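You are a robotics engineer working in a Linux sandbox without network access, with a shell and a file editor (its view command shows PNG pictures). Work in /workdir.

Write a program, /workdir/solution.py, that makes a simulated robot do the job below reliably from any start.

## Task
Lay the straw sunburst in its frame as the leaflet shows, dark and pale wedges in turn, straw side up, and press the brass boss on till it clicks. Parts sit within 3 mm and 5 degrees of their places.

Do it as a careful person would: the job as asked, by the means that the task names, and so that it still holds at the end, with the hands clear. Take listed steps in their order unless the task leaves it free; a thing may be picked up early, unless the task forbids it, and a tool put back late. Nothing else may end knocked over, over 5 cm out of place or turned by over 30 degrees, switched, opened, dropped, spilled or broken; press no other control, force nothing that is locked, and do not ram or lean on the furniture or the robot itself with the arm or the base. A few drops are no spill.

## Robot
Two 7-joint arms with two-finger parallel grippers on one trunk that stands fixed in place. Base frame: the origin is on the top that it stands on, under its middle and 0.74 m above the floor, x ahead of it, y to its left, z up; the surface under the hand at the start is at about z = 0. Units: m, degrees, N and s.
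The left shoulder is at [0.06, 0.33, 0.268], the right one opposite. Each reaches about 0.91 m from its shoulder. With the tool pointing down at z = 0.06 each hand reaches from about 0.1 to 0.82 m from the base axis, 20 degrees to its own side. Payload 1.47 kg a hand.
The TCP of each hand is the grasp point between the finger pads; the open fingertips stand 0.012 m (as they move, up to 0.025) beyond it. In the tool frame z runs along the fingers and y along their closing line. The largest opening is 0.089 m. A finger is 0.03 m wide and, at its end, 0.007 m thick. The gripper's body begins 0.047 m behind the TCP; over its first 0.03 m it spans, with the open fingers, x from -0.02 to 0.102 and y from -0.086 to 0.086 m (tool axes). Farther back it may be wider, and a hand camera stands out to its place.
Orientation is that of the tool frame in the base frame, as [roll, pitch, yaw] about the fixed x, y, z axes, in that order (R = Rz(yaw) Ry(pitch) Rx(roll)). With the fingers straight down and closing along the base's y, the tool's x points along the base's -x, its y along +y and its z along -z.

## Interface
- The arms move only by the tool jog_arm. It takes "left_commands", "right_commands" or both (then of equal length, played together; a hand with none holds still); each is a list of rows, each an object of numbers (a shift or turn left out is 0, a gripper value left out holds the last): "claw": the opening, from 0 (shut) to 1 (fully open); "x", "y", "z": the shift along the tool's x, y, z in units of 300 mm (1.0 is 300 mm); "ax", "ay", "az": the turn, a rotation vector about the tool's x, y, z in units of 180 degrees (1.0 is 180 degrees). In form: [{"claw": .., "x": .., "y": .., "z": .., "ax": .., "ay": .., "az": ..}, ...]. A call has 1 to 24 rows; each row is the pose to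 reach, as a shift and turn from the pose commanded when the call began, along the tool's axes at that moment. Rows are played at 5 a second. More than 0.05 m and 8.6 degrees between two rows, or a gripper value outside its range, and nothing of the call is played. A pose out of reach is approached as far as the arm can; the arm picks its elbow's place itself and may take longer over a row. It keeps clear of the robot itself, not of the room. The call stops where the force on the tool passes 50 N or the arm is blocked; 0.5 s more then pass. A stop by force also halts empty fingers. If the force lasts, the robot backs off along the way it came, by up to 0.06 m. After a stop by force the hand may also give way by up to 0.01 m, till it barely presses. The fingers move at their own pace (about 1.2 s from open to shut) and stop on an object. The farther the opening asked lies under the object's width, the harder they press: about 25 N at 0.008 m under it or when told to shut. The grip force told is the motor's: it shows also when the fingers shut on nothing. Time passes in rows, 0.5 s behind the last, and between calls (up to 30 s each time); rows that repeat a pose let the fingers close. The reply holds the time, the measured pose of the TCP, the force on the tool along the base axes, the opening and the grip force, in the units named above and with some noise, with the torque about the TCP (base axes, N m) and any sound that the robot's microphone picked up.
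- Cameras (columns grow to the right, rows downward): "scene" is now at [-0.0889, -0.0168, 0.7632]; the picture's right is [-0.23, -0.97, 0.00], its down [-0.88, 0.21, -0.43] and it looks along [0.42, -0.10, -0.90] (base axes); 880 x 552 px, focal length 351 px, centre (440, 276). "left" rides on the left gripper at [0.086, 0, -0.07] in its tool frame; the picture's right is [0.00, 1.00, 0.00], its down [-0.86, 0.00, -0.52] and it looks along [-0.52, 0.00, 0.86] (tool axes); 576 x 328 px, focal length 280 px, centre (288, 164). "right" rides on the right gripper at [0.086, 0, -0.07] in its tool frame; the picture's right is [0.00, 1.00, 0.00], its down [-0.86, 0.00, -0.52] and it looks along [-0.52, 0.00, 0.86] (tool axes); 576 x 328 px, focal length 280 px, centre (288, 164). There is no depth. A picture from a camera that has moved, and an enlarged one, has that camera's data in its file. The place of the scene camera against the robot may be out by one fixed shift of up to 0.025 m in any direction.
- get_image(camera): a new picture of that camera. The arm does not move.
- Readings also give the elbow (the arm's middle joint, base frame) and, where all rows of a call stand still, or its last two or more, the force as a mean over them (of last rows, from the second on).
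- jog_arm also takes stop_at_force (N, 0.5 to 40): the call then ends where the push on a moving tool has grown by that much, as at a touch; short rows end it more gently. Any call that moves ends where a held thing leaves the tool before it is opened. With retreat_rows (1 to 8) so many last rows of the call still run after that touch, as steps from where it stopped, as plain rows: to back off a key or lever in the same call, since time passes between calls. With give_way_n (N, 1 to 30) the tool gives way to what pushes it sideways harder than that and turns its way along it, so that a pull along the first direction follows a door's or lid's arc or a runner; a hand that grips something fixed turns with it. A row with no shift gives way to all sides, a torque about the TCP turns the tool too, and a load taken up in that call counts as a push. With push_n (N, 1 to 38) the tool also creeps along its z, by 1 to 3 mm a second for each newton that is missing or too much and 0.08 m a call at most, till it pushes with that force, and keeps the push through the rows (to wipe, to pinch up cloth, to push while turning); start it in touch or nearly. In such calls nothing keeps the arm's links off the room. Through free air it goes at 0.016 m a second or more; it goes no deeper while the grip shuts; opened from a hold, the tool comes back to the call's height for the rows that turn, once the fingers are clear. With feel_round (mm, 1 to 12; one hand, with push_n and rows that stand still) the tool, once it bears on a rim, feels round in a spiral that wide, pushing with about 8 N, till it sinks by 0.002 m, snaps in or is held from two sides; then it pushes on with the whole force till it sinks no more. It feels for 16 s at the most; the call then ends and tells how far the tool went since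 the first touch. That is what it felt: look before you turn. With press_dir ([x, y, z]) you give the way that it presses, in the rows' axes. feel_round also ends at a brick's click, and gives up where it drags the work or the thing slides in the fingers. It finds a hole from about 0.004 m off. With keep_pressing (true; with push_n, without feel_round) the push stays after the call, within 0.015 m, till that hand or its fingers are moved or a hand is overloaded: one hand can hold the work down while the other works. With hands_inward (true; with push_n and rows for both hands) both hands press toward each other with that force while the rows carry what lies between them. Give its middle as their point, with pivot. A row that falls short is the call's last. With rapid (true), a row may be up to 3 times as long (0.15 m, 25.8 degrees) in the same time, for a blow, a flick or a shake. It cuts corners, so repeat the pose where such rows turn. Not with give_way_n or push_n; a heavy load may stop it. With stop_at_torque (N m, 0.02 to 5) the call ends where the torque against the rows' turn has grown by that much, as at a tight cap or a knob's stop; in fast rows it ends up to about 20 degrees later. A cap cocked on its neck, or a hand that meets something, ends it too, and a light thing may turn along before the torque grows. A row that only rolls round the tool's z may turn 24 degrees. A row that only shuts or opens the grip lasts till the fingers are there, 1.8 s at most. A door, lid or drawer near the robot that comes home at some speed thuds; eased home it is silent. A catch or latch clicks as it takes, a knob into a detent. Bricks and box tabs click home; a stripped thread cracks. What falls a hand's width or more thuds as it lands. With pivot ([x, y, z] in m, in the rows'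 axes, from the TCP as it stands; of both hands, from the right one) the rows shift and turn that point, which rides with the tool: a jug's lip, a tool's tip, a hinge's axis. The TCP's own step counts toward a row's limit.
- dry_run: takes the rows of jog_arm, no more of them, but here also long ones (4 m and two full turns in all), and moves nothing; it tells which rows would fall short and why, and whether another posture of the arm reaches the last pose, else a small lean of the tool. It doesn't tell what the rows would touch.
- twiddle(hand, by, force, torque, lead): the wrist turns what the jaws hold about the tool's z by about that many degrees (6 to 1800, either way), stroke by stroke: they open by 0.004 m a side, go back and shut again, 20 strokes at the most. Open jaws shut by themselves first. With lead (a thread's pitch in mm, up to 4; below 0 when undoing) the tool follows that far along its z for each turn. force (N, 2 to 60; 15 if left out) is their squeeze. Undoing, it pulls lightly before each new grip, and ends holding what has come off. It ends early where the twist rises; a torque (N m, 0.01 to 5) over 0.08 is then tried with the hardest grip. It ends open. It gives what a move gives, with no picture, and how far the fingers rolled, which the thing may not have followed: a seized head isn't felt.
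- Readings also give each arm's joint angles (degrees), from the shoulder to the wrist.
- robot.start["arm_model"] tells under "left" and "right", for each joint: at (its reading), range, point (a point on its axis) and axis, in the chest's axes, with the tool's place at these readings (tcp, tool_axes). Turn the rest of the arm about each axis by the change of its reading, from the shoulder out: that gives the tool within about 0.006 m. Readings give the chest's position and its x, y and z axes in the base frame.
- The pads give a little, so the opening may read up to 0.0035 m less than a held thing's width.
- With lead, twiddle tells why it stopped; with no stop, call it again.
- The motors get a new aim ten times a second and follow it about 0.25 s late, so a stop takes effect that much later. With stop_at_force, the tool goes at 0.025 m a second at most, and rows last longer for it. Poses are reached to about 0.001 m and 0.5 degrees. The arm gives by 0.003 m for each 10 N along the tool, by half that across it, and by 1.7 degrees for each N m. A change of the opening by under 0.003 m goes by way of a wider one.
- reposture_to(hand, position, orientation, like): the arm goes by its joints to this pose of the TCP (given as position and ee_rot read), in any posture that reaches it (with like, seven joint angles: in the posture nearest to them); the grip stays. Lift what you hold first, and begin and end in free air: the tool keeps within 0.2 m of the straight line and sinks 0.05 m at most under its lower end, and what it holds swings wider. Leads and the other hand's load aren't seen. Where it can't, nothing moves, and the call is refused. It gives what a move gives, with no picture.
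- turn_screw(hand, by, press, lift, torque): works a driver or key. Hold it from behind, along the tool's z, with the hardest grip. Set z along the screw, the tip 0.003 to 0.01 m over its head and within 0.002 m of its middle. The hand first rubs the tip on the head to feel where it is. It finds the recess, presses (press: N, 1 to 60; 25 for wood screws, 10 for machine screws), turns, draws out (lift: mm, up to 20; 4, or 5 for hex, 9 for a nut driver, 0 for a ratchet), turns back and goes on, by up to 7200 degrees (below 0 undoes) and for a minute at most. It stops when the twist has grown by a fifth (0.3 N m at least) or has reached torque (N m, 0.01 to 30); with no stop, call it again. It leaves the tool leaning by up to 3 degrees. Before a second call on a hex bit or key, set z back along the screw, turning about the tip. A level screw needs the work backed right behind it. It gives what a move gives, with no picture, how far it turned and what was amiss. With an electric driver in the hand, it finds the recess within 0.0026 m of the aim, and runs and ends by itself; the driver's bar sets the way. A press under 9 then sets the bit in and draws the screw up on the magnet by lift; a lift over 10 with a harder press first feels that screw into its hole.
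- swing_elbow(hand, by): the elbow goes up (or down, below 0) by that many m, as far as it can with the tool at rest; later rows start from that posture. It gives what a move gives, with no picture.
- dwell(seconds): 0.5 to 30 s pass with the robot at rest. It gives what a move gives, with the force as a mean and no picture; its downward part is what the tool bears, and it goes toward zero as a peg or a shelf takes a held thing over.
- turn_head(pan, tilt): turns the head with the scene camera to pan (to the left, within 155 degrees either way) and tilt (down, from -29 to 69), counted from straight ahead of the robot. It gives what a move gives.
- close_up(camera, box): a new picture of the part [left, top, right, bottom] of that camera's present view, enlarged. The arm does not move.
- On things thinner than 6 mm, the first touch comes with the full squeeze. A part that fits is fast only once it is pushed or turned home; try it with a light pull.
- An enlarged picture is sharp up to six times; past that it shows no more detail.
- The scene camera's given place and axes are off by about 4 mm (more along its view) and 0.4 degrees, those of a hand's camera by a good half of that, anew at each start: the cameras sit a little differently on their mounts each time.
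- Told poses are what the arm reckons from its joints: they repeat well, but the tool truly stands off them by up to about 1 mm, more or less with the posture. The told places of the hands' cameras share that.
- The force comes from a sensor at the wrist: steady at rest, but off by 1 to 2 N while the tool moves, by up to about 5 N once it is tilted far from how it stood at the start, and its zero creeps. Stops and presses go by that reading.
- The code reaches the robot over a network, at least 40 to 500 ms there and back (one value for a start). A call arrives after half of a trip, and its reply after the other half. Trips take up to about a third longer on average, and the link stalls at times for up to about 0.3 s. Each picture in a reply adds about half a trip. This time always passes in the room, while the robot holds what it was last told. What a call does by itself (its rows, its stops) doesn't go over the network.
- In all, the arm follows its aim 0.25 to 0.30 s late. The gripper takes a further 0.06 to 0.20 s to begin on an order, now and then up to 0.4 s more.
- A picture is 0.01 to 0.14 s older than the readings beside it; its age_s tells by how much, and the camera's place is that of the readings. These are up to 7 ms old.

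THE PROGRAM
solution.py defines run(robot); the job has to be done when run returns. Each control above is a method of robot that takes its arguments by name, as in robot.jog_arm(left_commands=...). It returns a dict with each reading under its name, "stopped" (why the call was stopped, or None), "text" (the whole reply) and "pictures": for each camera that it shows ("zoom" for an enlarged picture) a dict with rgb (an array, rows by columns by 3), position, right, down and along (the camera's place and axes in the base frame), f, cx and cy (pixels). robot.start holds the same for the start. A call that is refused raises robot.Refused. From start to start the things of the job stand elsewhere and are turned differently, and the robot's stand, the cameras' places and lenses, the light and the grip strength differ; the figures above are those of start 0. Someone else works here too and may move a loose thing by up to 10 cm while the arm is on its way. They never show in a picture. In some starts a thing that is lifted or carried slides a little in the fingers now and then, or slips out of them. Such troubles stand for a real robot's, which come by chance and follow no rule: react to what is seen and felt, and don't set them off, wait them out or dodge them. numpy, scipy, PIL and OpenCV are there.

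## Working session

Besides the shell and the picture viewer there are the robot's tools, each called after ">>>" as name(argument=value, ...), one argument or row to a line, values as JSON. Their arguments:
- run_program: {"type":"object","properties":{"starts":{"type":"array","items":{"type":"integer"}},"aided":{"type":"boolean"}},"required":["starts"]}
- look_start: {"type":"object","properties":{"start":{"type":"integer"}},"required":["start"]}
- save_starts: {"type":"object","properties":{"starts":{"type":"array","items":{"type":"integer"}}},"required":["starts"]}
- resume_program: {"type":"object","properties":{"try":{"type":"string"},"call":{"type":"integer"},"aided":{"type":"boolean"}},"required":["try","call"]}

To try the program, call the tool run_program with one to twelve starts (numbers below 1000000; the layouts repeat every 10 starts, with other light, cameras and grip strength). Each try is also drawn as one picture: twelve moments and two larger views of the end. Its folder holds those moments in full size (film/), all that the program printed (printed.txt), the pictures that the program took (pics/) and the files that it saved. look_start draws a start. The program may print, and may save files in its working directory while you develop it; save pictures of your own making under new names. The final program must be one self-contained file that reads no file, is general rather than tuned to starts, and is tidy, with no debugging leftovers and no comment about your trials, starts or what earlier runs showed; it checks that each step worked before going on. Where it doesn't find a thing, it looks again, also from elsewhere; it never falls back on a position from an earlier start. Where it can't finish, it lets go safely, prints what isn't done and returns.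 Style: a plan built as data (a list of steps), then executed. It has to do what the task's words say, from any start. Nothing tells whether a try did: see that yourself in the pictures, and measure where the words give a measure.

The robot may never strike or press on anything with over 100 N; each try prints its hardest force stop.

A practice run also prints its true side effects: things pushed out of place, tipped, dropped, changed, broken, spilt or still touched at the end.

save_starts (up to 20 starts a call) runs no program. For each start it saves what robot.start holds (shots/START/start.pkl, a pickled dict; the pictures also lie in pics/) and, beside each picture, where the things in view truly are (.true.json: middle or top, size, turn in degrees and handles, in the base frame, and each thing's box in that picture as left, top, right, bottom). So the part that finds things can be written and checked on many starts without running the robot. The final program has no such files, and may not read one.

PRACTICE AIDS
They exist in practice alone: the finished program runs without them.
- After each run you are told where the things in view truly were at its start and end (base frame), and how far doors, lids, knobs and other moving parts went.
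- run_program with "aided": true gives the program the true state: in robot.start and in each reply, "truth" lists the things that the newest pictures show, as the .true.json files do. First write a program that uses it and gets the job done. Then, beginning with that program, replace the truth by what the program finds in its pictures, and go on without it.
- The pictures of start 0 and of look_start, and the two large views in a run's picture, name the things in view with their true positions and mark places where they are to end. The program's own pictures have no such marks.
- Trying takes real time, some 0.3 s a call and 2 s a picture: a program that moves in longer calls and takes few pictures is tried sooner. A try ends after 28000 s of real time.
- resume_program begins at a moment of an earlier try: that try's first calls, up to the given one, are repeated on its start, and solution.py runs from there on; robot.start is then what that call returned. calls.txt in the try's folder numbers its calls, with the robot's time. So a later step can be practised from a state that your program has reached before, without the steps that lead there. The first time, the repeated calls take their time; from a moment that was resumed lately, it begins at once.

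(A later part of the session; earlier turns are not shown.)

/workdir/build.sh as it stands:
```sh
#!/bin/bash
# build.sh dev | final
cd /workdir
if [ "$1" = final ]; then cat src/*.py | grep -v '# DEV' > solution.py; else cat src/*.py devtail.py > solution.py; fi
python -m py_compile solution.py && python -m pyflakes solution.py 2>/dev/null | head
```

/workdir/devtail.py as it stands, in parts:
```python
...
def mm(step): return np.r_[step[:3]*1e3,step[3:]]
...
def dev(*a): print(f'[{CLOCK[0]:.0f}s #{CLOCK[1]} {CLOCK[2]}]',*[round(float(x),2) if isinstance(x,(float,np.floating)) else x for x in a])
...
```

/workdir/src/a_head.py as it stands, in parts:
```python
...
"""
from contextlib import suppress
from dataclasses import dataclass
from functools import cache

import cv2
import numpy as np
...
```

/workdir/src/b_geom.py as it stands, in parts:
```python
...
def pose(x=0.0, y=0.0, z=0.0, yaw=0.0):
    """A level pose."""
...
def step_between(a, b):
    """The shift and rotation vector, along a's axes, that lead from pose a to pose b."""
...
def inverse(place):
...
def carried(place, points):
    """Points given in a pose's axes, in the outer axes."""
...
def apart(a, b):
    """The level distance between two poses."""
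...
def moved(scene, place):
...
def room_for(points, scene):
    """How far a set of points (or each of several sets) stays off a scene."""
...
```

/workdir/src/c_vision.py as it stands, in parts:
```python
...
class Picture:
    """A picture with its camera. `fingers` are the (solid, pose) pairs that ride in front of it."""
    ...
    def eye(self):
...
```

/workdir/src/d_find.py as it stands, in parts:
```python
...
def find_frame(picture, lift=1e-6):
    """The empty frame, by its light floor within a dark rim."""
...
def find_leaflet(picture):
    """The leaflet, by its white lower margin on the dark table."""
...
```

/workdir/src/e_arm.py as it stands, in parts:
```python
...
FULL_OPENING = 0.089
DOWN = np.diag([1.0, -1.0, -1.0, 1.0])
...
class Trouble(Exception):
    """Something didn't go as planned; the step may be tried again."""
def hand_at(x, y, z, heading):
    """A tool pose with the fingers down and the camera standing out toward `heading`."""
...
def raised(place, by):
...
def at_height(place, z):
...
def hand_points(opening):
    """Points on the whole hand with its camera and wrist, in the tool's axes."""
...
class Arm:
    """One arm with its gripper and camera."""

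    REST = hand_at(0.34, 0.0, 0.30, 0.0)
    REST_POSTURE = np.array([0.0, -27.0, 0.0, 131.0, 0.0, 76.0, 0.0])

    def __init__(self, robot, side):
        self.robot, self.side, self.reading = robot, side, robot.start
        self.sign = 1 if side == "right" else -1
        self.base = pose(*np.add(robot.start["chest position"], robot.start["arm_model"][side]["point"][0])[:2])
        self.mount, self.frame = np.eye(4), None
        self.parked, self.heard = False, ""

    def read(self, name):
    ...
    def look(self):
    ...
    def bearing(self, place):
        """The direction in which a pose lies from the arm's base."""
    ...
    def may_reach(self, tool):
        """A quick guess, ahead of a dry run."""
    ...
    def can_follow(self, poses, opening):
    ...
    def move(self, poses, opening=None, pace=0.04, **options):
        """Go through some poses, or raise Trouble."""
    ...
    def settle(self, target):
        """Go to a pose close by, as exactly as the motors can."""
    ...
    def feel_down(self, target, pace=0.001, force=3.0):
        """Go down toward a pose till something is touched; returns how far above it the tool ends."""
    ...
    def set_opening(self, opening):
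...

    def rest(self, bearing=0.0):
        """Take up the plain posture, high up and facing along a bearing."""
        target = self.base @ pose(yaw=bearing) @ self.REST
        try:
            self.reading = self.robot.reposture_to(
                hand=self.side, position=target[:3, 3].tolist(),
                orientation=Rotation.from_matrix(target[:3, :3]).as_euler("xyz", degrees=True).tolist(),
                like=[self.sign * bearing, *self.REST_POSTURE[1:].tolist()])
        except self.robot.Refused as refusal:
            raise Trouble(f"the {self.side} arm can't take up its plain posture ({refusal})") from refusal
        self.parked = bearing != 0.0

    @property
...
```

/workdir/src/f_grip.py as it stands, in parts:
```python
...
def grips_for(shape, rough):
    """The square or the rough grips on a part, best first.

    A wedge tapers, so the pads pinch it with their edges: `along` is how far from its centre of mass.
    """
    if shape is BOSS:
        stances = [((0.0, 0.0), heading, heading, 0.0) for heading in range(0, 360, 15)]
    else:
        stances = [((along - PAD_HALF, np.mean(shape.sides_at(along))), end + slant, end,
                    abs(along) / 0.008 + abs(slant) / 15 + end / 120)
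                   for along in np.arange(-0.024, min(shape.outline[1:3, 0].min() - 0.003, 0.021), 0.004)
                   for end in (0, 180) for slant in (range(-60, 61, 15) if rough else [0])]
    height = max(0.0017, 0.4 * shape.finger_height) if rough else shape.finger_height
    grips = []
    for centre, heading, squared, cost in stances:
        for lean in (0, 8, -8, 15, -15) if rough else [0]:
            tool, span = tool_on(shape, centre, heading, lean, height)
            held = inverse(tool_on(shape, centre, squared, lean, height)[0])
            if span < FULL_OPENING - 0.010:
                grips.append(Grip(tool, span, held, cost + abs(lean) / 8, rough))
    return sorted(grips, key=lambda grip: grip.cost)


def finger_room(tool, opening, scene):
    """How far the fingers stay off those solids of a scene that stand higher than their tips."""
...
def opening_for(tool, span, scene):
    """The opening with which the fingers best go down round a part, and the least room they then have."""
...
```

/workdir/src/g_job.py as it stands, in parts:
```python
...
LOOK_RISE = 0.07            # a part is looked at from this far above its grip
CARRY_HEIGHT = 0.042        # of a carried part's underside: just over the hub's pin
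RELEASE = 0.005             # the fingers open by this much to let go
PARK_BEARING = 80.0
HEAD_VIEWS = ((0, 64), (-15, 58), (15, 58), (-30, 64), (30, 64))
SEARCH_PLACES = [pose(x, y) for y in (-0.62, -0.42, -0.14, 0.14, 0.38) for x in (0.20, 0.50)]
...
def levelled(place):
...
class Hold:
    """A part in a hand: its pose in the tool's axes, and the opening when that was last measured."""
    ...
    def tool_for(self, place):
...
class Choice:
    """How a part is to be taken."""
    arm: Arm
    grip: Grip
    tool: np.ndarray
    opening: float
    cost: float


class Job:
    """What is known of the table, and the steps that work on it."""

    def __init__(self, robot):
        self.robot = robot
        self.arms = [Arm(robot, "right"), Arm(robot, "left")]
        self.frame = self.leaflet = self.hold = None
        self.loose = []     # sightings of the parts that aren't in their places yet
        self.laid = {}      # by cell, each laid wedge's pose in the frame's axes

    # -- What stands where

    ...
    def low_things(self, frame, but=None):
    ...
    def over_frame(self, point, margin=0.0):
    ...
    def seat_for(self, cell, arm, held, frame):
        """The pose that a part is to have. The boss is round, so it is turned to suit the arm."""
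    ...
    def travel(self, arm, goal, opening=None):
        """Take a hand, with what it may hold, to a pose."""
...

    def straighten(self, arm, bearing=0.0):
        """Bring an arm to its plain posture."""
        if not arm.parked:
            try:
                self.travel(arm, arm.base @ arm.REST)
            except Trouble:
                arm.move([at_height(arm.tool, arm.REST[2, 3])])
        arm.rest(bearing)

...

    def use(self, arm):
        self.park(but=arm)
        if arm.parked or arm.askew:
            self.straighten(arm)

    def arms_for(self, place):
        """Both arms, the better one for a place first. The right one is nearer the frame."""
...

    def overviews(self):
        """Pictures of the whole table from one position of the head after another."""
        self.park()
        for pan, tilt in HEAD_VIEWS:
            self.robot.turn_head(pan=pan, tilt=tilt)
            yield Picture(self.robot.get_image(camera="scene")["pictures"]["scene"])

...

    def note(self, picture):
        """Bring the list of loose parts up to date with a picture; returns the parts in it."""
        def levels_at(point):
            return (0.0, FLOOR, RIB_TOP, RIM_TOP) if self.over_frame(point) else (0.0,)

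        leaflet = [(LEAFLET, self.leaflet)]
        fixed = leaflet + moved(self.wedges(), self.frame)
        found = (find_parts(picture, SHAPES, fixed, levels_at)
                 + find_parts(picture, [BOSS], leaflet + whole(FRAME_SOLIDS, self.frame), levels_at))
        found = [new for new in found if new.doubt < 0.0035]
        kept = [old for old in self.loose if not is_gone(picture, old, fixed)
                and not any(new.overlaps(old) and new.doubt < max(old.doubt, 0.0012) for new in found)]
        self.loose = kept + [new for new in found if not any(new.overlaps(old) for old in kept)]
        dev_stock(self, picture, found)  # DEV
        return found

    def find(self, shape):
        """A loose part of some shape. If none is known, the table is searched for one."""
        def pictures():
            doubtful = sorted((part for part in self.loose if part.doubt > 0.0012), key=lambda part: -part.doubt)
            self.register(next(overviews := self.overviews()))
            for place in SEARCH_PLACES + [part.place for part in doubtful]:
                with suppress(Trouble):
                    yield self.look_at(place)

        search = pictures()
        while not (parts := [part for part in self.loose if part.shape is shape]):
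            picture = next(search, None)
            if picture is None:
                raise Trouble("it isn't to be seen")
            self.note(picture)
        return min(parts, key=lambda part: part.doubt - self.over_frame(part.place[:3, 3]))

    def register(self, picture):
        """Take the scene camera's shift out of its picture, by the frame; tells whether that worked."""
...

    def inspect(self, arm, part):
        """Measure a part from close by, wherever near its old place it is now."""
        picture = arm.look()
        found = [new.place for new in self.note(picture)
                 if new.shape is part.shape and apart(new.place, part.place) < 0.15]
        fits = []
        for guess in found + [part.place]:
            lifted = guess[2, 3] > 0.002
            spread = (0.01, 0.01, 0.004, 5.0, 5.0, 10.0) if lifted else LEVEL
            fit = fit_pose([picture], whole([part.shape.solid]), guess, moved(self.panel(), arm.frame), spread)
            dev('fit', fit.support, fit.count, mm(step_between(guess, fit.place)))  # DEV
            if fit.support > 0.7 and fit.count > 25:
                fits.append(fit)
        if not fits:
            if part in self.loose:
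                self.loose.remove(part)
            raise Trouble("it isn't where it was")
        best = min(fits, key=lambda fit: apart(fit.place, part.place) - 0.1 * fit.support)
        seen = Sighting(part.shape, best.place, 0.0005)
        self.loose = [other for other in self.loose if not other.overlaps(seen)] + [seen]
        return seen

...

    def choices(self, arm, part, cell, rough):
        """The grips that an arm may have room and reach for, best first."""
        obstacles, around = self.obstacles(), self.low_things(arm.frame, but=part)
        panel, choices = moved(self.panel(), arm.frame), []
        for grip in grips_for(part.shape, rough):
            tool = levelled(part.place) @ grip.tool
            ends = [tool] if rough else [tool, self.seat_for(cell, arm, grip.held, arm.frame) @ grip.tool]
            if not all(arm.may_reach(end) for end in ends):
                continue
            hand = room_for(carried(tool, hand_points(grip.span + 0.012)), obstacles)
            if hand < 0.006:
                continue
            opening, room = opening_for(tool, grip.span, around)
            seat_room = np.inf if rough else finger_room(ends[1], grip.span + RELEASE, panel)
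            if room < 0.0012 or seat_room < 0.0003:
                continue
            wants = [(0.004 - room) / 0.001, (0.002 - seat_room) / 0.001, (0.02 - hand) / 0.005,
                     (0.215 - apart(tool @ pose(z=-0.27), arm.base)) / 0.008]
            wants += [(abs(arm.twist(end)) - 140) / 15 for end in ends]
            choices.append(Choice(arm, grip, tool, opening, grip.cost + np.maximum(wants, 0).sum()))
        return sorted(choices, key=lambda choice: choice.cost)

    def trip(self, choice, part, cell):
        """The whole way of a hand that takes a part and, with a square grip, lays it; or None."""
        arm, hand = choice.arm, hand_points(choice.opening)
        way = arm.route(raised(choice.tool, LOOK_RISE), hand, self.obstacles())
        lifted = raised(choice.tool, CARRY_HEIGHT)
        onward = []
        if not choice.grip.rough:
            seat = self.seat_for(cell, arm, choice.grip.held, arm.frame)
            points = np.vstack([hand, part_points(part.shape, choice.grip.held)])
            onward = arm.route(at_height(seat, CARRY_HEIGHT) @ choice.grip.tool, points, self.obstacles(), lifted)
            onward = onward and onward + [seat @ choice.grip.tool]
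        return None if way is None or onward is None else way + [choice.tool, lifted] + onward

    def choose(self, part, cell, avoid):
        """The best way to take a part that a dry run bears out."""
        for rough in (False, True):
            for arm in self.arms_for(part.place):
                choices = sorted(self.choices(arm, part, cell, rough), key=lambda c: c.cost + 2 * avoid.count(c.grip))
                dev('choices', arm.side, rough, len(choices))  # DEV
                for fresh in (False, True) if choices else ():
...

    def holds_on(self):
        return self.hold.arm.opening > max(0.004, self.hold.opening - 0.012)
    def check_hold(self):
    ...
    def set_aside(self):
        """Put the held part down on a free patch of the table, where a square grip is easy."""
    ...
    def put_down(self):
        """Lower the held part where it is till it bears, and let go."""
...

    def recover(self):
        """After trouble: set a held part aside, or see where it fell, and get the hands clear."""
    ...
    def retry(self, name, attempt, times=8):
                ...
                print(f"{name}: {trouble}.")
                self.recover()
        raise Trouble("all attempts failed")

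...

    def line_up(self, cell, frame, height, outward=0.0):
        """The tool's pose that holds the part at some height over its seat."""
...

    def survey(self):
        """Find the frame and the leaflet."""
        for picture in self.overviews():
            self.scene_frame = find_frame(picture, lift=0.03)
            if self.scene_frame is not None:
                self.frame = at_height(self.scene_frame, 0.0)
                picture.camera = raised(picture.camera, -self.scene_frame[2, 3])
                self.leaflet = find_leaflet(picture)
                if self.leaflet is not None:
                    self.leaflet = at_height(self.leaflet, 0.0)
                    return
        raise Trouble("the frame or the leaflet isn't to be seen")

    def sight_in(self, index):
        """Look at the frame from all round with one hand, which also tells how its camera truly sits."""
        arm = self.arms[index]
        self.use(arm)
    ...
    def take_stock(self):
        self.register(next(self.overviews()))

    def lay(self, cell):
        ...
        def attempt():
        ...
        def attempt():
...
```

View /workdir/tmp/a.png

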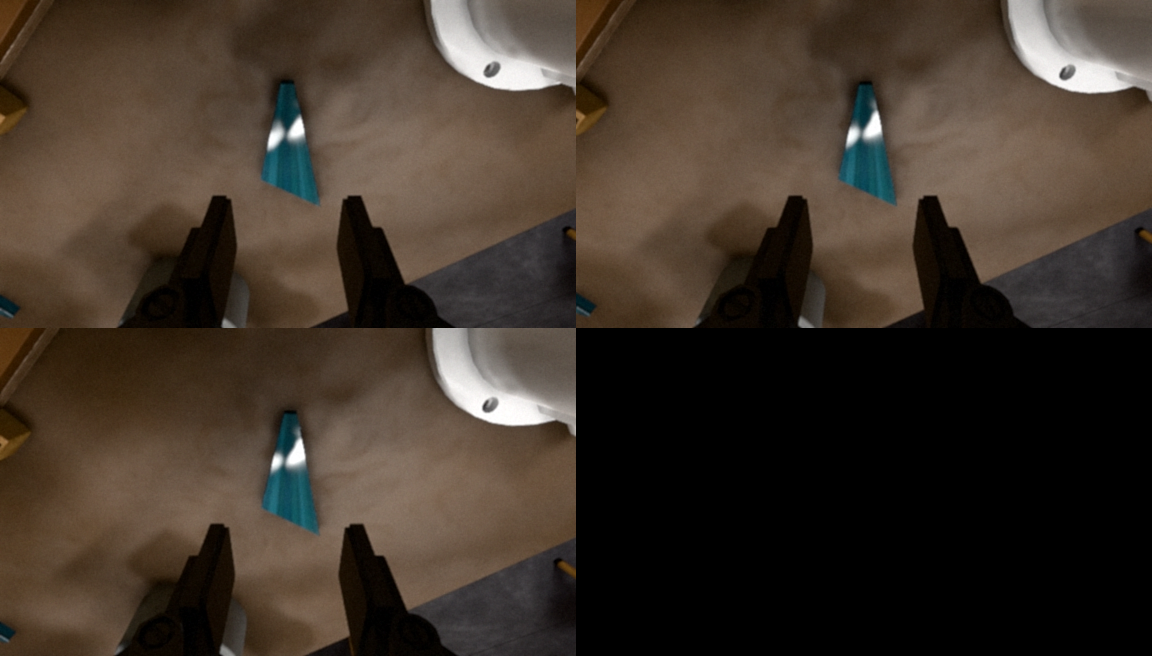

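```bash
cd /workdir && python - <<'EOF'
import re
def sub(path, old, new):
    s=open(path).read()
    assert s.count(old)==1, (path, s.count(old), old[:60])
    open(path,'w').write(s.replace(old,new))

# ---- arm
sub('src/e_arm.py','''    REST = hand_at(0.34, 0.0, 0.30, 0.0)
    REST_POSTURE = np.array([0.0, -27.0, 0.0, 131.0, 0.0, 76.0, 0.0])
''','''    REST = hand_at(0.34, 0.0, 0.30, 0.0)
    PARKED, PARK_BEARING = hand_at(0.46, 0.0, 0.38, 0.0), 80.0
''')
sub('src/e_arm.py','''    def rest(self, bearing=0.0):
        """Take up the plain posture, high up and facing along a bearing."""
        target = self.base @ pose(yaw=bearing) @ self.REST
        try:
            self.reading = self.robot.reposture_to(
                hand=self.side, position=target[:3, 3].tolist(),
                orientation=Rotation.from_matrix(target[:3, :3]).as_euler("xyz", degrees=True).tolist(),
                like=[self.sign * bearing, *self.REST_POSTURE[1:].tolist()])
        except self.robot.Refused as refusal:
            raise Trouble(f"the {self.side} arm can't take up its plain posture ({refusal})") from refusal
        self.parked = bearing != 0.0
''','''    def rest(self, parked=False):
        """Take up a plain posture high over the table: facing ahead, or parked out to the side."""
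        target, posture = self.base @ self.REST, [0.0, -27.0, 0.0, 131.0, 0.0, 76.0, 0.0]
        if parked:
            target = self.base @ pose(yaw=-self.sign * self.PARK_BEARING) @ self.PARKED
            posture = [-self.PARK_BEARING, -8.0, 0.0, 97.0, 0.0, 90.0, 0.0]
        angles = Rotation.from_matrix(target[:3, :3]).as_euler("xyz", degrees=True)
        try:
            self.reading = self.robot.reposture_to(hand=self.side, position=target[:3, 3].tolist(),
                                                   orientation=angles.tolist(), like=posture)
        except self.robot.Refused as refusal:
            raise Trouble(f"the {self.side} arm can't take up a plain posture ({refusal})") from refusal
        self.parked = parked
''')

# ---- grips
sub('src/f_grip.py','''    tool: np.ndarray
    span: float
    held: np.ndarray
    cost: float
    rough: bool
''','''    tool: np.ndarray
    span: float
    held: np.ndarray
    cost: float
    rough: bool
    attitude: tuple
''')
sub('src/f_grip.py','''                   for along in np.arange(-0.024, min(shape.outline[1:3, 0].min() - 0.003, 0.021), 0.004)
                   for end in (0, 180) for slant in (range(-60, 61, 15) if rough else [0])]''',
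'''                   for along in np.arange(-0.024, last, 0.008 if rough else 0.004)
                   for end in (0, 180) for slant in (range(-60, 61, 15) if rough else [0])]''')
sub('src/f_grip.py','''    else:
        stances = [((along''','''    else:
        last = min(shape.outline[1:3, 0].min() - 0.003, 0.021)
        stances = [((along''')
sub('src/f_grip.py','''(0, 8, -8, 15, -15) if rough''','''(0, 8, -8, 16, -16, 24, -24, 32, -32) if rough''')
sub('src/f_grip.py','''cost + abs(lean) / 8, rough))''','''cost + abs(lean) / 8, rough, (heading, lean)))''')

# ---- job
J='src/g_job.py'
sub(J,'''PARK_BEARING = 80.0
''','')
sub(J,'''        self.frame = self.leaflet = self.hold = None
        self.loose = []     # sightings of the parts that aren't in their places yet
        self.laid = {}      # by cell, each laid wedge's pose in the frame's axes
''','''        self.frame = self.leaflet = self.hold = None
        self.frame_in_scene = None      # the frame's pose as the scene camera has it
        self.loose = []                 # sightings of the parts that aren't in their places yet
        self.laid = {}                  # by cell, each laid wedge's pose in the frame's axes
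''')
s=open(J).read()
a=s.index('    def straighten(self'); b=s.index('    def use(self')
s=s[:a]+'''    def straighten(self, arm, parked=False):
        """Bring an arm to a plain posture."""
        if not arm.parked:
            try:
                self.travel(arm, arm.base @ arm.REST)
            except Trouble:
                arm.move([at_height(arm.tool, arm.REST[2, 3])])
        arm.rest(parked)

    def park(self, but=None):
        """Swing the arms out to their sides."""
        for arm in reversed(self.arms):
            if arm is not but and not arm.parked:
                self.straighten(arm, parked=True)

'''+s[b:]
a=s.index('    def overviews(self'); b=s.index('    def note(self')
s=s[:a]+'''    def scene_picture(self):
        return Picture(self.robot.get_image(camera="scene")["pictures"]["scene"])

    def overviews(self):
        """Pictures of the whole table from all three cameras, with the arms out of the way."""
        self.park()
        picture = self.scene_picture()
        picture.camera = self.frame @ inverse(self.frame_in_scene) @ picture.camera
        yield picture
        for arm in self.arms:
            yield arm.look()

    def look_at(self, place):
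        """A hand camera's picture of a place."""
        arm = self.arms_for(place)[0]
        self.use(arm)
        distance = np.clip(apart(arm.base, place), 0.28, 0.68)
        for back, aside, twist in product((0.0, 0.05, 0.10, 0.15), (0, 20, -20, 40, -40), (0, 90, -90, 135, -135)):
            view = arm.base @ pose(yaw=arm.bearing(place) + aside) @ hand_at(distance - back, 0, 0.20, twist)
            if room_for(carried(view, hand_points(FULL_OPENING)), self.obstacles()) > 0.025:
                self.travel(arm, view, FULL_OPENING)
                return arm.look()
        raise Trouble("a place can't be looked at")

'''+s[b:]
a=s.index('    def find(self'); b=s.index('    def inspect(self')
s=s[:a]+'''    def search(self):
        """More and more pictures of the table."""
        yield from self.overviews()
        doubtful = sorted((part for part in self.loose if part.doubt > 0.0012), key=lambda part: -part.doubt)
        for place in SEARCH_PLACES + [part.place for part in doubtful]:
            with suppress(Trouble):
                yield self.look_at(place)

    def find(self, shape):
        """A loose part of some shape. If none is known, the table is searched for one."""
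        pictures = self.search()
        while not (parts := [part for part in self.loose if part.shape is shape]):
            picture = next(pictures, None)
            if picture is None:
                raise Trouble("it isn't to be seen")
            self.note(picture)
        return min(parts, key=lambda part: part.doubt - self.over_frame(part.place[:3, 3]))

'''+s[b:]
s=s.replace("fit.support > 0.7 and fit.count > 25:\n                fits","fit.support > 0.7 and fit.count > 15:\n                fits")
a=s.index('    def choices(self'); b=s.index('    def trip(self')
s=s[:a]+'''    def choices(self, arm, part, cell, rough, tried):
        """The grips that an arm may have room and reach for, best first."""
        obstacles, around = self.obstacles(), self.low_things(arm.frame, but=part)
        panel, choices = moved(self.panel(), arm.frame), []
        for grip in grips_for(part.shape, rough):
            tool = levelled(part.place) @ grip.tool
            ends = [tool] if rough else [tool, self.seat_for(cell, arm, grip.held, arm.frame) @ grip.tool]
            crowded = any(apart(tool, other.base) < 0.2 for other in self.arms if other is not arm)
            if crowded or not all(arm.may_reach(end) for end in ends):
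                continue
            hand = room_for(carried(tool, hand_points(grip.span + 0.012)), obstacles)
            if hand < 0.006:
                continue
            opening, room = opening_for(tool, grip.span, around)
            seat_room = np.inf if rough else finger_room(ends[1], grip.span + RELEASE, panel)
            if room < 0.0012 or seat_room < 0.0003:
                continue
            wants = [(0.004 - room) / 0.001, (0.002 - seat_room) / 0.001, (0.02 - hand) / 0.005,
                     (0.215 - apart(tool @ pose(z=-0.27), arm.base)) / 0.008, 2 * tried.count(grip)]
            wants += [(abs(arm.twist(end)) - 140) / 15 for end in ends]
            choices.append(Choice(arm, grip, tool, opening, grip.cost + np.maximum(wants, 0).sum()))
        # What one grip can't reach, most of the others at the same attitude can't either.
        ranks = Counter()
        for choice in sorted(choices, key=lambda choice: choice.cost):
            choice.cost += ranks[choice.grip.attitude]
            ranks[choice.grip.attitude] += 1
        return sorted(choices, key=lambda choice: choice.cost)[:30]

'''+s[b:]
a=s.index('    def choose(self'); b=s.index('    def holds_on(self')
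s=s[:a]+'''    def choose(self, part, cell, tried):
        """The best way to take a part that a dry run bears out."""
        for rough, arm in product((False, True), self.arms_for(part.place)):
            choices = self.choices(arm, part, cell, rough, tried)
            dev('choices', arm.side, rough, len(choices))  # DEV
            for prepare in (self.use, self.straighten) if choices else ():
                prepare(arm)
                for choice in choices:
                    trip = self.trip(choice, part, cell)
                    if trip and arm.can_follow(trip, choice.opening):
                        dev('chosen', choice.cost, choice.grip.attitude, 'grip', mm(step_between(DOWN, choice.grip.tool))[:3], 'open', (choice.opening - choice.grip.span) * 1e3, 'twist', arm.twist(choice.tool))  # DEV
                        return choice
                    dev('no', trip is not None, choice.cost, choice.grip.attitude)  # DEV
        raise Trouble("no hand can get at it")

    def approach(self, shape, cell, tried):
        """Bring a hand over a part of some shape; returns the part as seen from there, and the choice of grip."""
        part = self.find(shape)
        dev('part', shape.name, mm(step_between(np.eye(4), part.place)), part.doubt * 1e3)  # DEV
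        choice = self.choose(part, cell, tried)
        for _ in range(5):
            arm = choice.arm
            self.travel(arm, raised(choice.tool, LOOK_RISE), choice.opening)
            part = self.inspect(arm, part)
            choice = self.choose(part, cell, tried)
            away = step_between(arm.tool, raised(choice.tool, LOOK_RISE))
            if choice.arm is arm and np.linalg.norm(away[:3]) < 0.025 and np.linalg.norm(away[3:]) < 20:
                return part, choice
        raise Trouble("it doesn't keep its place")

    def take(self, part, choice):
        """Grip a part and lift it."""
        arm, grip = choice.arm, choice.grip
        arm.move([raised(choice.tool, 0.027)], choice.opening, pace=0.02)
        if abs(arm.opening - choice.opening) > 0.0015:
            arm.set_opening(choice.opening)
        arm.settle(raised(choice.tool, 0.025))
        if arm.feel_down(choice.tool, pace=0.003, force=4.0) > 0.0025:
            raise Trouble("the fingers met something on the way down")
        held = inverse(arm.tool) @ part.place
        arm.set_opening(0.0)
        dev('gripped', grip.span * 1e3, arm.opening * 1e3, mm(step_between(choice.tool, arm.tool)), arm.read('joint angles'))  # DEV
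        if not (0.004 if grip.rough else grip.span - 0.004) < arm.opening < grip.span + 0.004:
            arm.set_opening(choice.opening)
            raise Trouble("the fingers didn't get it")
        # The pads have drawn the part to the middle between them.
        held = grip.held if grip.rough else pose(y=(grip.held - held)[1, 3]) @ held
        self.loose.remove(part)
        self.hold = Hold(arm, part.shape, held, arm.opening)
        arm.move([raised(arm.tool, max(CARRY_HEIGHT - part.place[2, 3], 0.015))], pace=0.012)
        self.check_hold()

'''+s[b:]
a=s.index('    def recover(self'); b=s.index('    def line_up(self')
s=s[:a]+'''    def let_go(self):
        """Set a held part aside, if there is one, and get the hands clear of the table."""
        if self.hold:
            arm = self.hold.arm
            arm.set_opening(0.0)
            with suppress(Trouble):
                self.check_hold()
                arm.move([raised(arm.tool, max(CARRY_HEIGHT - self.hold.place[2, 3], 0.0))], pace=0.01)
                self.set_aside()
        if self.hold and self.holds_on():
            self.put_down()
        elif self.hold:
            dev('fallen', mm(step_between(np.eye(4), self.hold.place)))  # DEV
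            self.hold = None
        for arm in self.arms:
            if arm.tool[2, 3] < 0.08:
                arm.move([at_height(arm.tool, 0.08)], pace=0.015)

    def recover(self):
        """After trouble: let go, and see how things lie under the hand."""
        self.let_go()
        for arm in self.arms:
            if not arm.parked:
                arm.move([at_height(arm.tool, max(arm.tool[2, 3], 0.14))], FULL_OPENING)
                self.note(arm.look())

    def retry(self, name, attempt, times=8):
        """Repeat an attempt till it tells that it is done."""
        for _ in range(times):
            try:
                if attempt():
                    return
            except Trouble as trouble:
                print(f"{name}: {trouble}.")
                with suppress(Trouble):
                    self.recover()
        raise Trouble("all attempts failed")

    def bring(self, shape, cell, tried):
        """Bring a part over its place; tells whether it is there, or has only been moved to a better one."""
        self.let_go()
        part, choice = self.approach(shape, cell, tried)
        arm, grip = choice.arm, choice.grip
        tried.append(grip)
        self.take(part, choice)
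        if grip.rough:
            self.set_aside()
            return False
        self.travel(arm, self.hold.tool_for(at_height(self.seat_for(cell, arm, grip.held, arm.frame), CARRY_HEIGHT)))
        return True

'''+s[b:]
a=s.index('    def survey(self'); b=s.index('    def sight_in(self')
s=s[:a]+'''    def survey(self):
        """Find the frame and the leaflet."""
        self.park()
        for pan, tilt in HEAD_VIEWS:
            self.robot.turn_head(pan=pan, tilt=tilt)
            picture = self.scene_picture()
            self.frame_in_scene = find_frame(picture, lift=0.03)
            if self.frame_in_scene is not None:
                picture.camera = raised(picture.camera, -self.frame_in_scene[2, 3])
                leaflet = find_leaflet(picture)
                if leaflet is not None:
                    self.frame, self.leaflet = at_height(self.frame_in_scene, 0.0), at_height(leaflet, 0.0)
                    return
        raise Trouble("the frame or the leaflet isn't to be seen")

'''+s[b:]
s=s.replace('''        self.register(next(self.overviews()))
''','''        for picture in self.overviews():
            self.note(picture)
''')
s=s.replace('''        self.recover()
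        self.park()''','''        self.let_go()
        self.park()''')
s=s.replace('avoid','tried')
open(J,'w').write(s)
sub('src/a_head.py','from contextlib import suppress\n','from collections import Counter\nfrom contextlib import suppress\n')
sub('src/a_head.py','from functools import cache\n','from functools import cache\nfrom itertools import product\n')
EOF
./build.sh dev
```

```text
(no output)
```

>>> run_program(
  starts=[0],
  aided=true,
)

```text
start 0: the program ran to its end; ended at 987 s after 721 calls; force stops 0; side effects: none; picture: runs/013_start0/film.png
truly, at the start (base frame, m): thin dark wedge middle [0.468, 0.401, 0.005], turned -178.0 degrees; thick pale wedge middle [0.199, -0.431, 0.009], turned -15.0 degrees; thin dark wedge middle [0.428, -0.459, 0.005], turned -161.0 degrees; thick pale wedge middle [0.41, 0.067, 0.009], turned 180.0 degrees; thick pale wedge middle [0.208, 0.318, 0.009], turned 62.0 degrees; thin dark wedge middle [0.527, 0.174, 0.005], turned -153.0 degrees; thick pale wedge middle [0.487, -0.601, 0.009], turned 75.0 degrees; thin dark wedge middle [0.459, -0.278, 0.005], turned -101.0 degrees; thick pale wedge middle [0.391, 0.274, 0.009], turned 178.0 degrees; thin dark wedge middle [0.159, 0.15, 0.005], turned -6.0 degrees; thick pale wedge middle [0.314, -0.381, 0.009], turned 86.0 degrees; thin dark wedge middle [0.418, 0.166, 0.005], turned -96.0 degrees; thick pale wedge middle [0.11, -0.625, 0.009], turned 175.0 degrees; thin dark wedge middle [0.061, -0.167, 0.005], turned 140.0 degrees; thick pale wedge middle [0.219, 0.042, 0.009], turned -50.0 degrees; brass boss middle [0.45, -0.005, 0.009], turned -142.0 degrees
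truly, at the end (base frame, m): thin dark wedge middle [0.265, -0.219, 0.014], turned -113.0 degrees; thick pale wedge middle [0.199, -0.431, 0.009], turned -15.0 degrees; thin dark wedge middle [0.428, -0.459, 0.005], turned -161.0 degrees; thick pale wedge middle [0.41, 0.067, 0.009], turned 180.0 degrees; thin dark wedge middle [0.227, -0.551, 0.005], turned 175.0 degrees; thick pale wedge middle [0.208, 0.318, 0.009], turned 62.0 degrees; thin dark wedge middle [0.357, -0.105, 0.014], turned 30.0 degrees; thick pale wedge middle [0.487, -0.601, 0.009], turned 75.0 degrees; thin dark wedge middle [0.459, -0.278, 0.005], turned -101.0 degrees; thick pale wedge middle [0.391, 0.274, 0.009], turned 178.0 degrees; thin dark wedge middle [0.336, -0.219, 0.014], turned -67.0 degrees; thick pale wedge middle [0.314, -0.381, 0.009], turned 86.0 degrees; thin dark wedge middle [0.356, -0.175, 0.014], turned -29.0 degrees; thick pale wedge middle [0.11, -0.625, 0.009], turned 175.0 degrees; thin dark wedge middle [0.061, -0.167, 0.005], turned 140.0 degrees; thick pale wedge middle [0.219, 0.042, 0.009], turned -50.0 degrees
fit 1.0 87 [ 0.   -0.33 -0.   -0.   -0.   -0.02]
[951s #700 ] choices right False 18
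[951s #701 ]   dry: right hand would fall short: row 7, 8, 9, 10, 11 (row 7: the arm would meet the robot's body; short by 0.0 m and 123.0 degrees; an
[951s #701 ] no True 0.0 (0, 0)
[951s #702 ]   dry: right hand would fall short: row 7, 8, 9, 10, 11 (row 7: the arm would meet the robot's body; short by 0.0 m and 123.0 degrees; an
[951s #702 ] no True 1.5 (0, 0)
[951s #703 ] chosen 1.5 (180, 0) grip [-15.    -1.86 -29.26] open 12.0 twist -46.01
[960s #706 ] stock 16 found 4(214,-435,0,-16;0.9) 7(224,-551,0,174;1.1)
[960s #706 ] fit 1.0 25 [-0.1   0.33 -0.   -0.   -0.    0.09]
[960s #706 ] fit 1.0 25 [ 0.01  0.39 -0.   -0.   -0.    0.04]
[960s #706 ] choices right False 18
[960s #707 ] chosen 0.0 (0, 0) grip [-15.    -1.86 -29.26] open 12.0 twist 133.91
[968s #710 ] stock 16 found 4(213,-434,0,-16;1.0) 7(225,-551,0,175;0.5) 6(316,-371,0,85;1.2) 0(452,-304,0,-78;2.4)
[968s #710 ] fit 1.0 87 [ 0.67  0.02 -0.   -0.    0.   -0.18]
[968s #710 ] fit 1.0 87 [ 0.03 -0.38 -0.   -0.    0.   -0.02]
[968s #710 ] choices right False 18
[968s #711 ]   dry: right hand would fall short: row 7, 8, 9, 10, 11 (row 7: the arm would meet the robot's body; short by 0.0 m and 123.0 degrees; an
[968s #711 ] no True 0.0 (0, 0)
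[968s #712 ]   dry: right hand would fall short: row 7, 8, 9, 10, 11 (row 7: the arm would meet the robot's body; short by 0.0 m and 123.0 degrees; an
[968s #712 ] no True 1.5 (0, 0)
[968s #713 ] chosen 1.5 (180, 0) grip [-15.    -1.86 -29.26] open 12.0 twist -46.02
[978s #716 ] stock 16 found 4(214,-435,0,-15;0.9) 7(224,-551,0,174;1.0)
[978s #716 ] fit 0.96 24 [ 0.17 -0.17 -0.   -0.   -0.   -0.14]
[978s #716 ] fit 0.96 24 [ 0.25 -0.11  0.   -0.   -0.   -0.22]
[978s #716 ] choices right False 18
[978s #717 ] chosen 0.0 (0, 0) grip [-15.    -1.86 -29.26] open 12.0 twist 134.17
The wedge for cell 7: it doesn't keep its place.
[981s #719 ] stock 16 found 6(315,-375,0,85;1.4) 4(213,-434,0,-15;1.1) 0(105,-625,0,175;1.2)
Stopped: all attempts failed. Not done: lay the dark wedge of cell 7; lay the dark wedge of cell 9; lay the dark wedge of cell 3; lay the dark wedge of cell 5; lay the pale wedge of cell 2; lay the pale wedge of cell 0; lay the pale wedge of cell 14; lay the pale wedge of cell 12; lay the pale wedge of cell 4; lay the pale wedge of cell 6; lay the pale wedge of cell 8; lay the pale wedge of cell 10; put the boss on; press the boss till it clicks; clear the hands.
```

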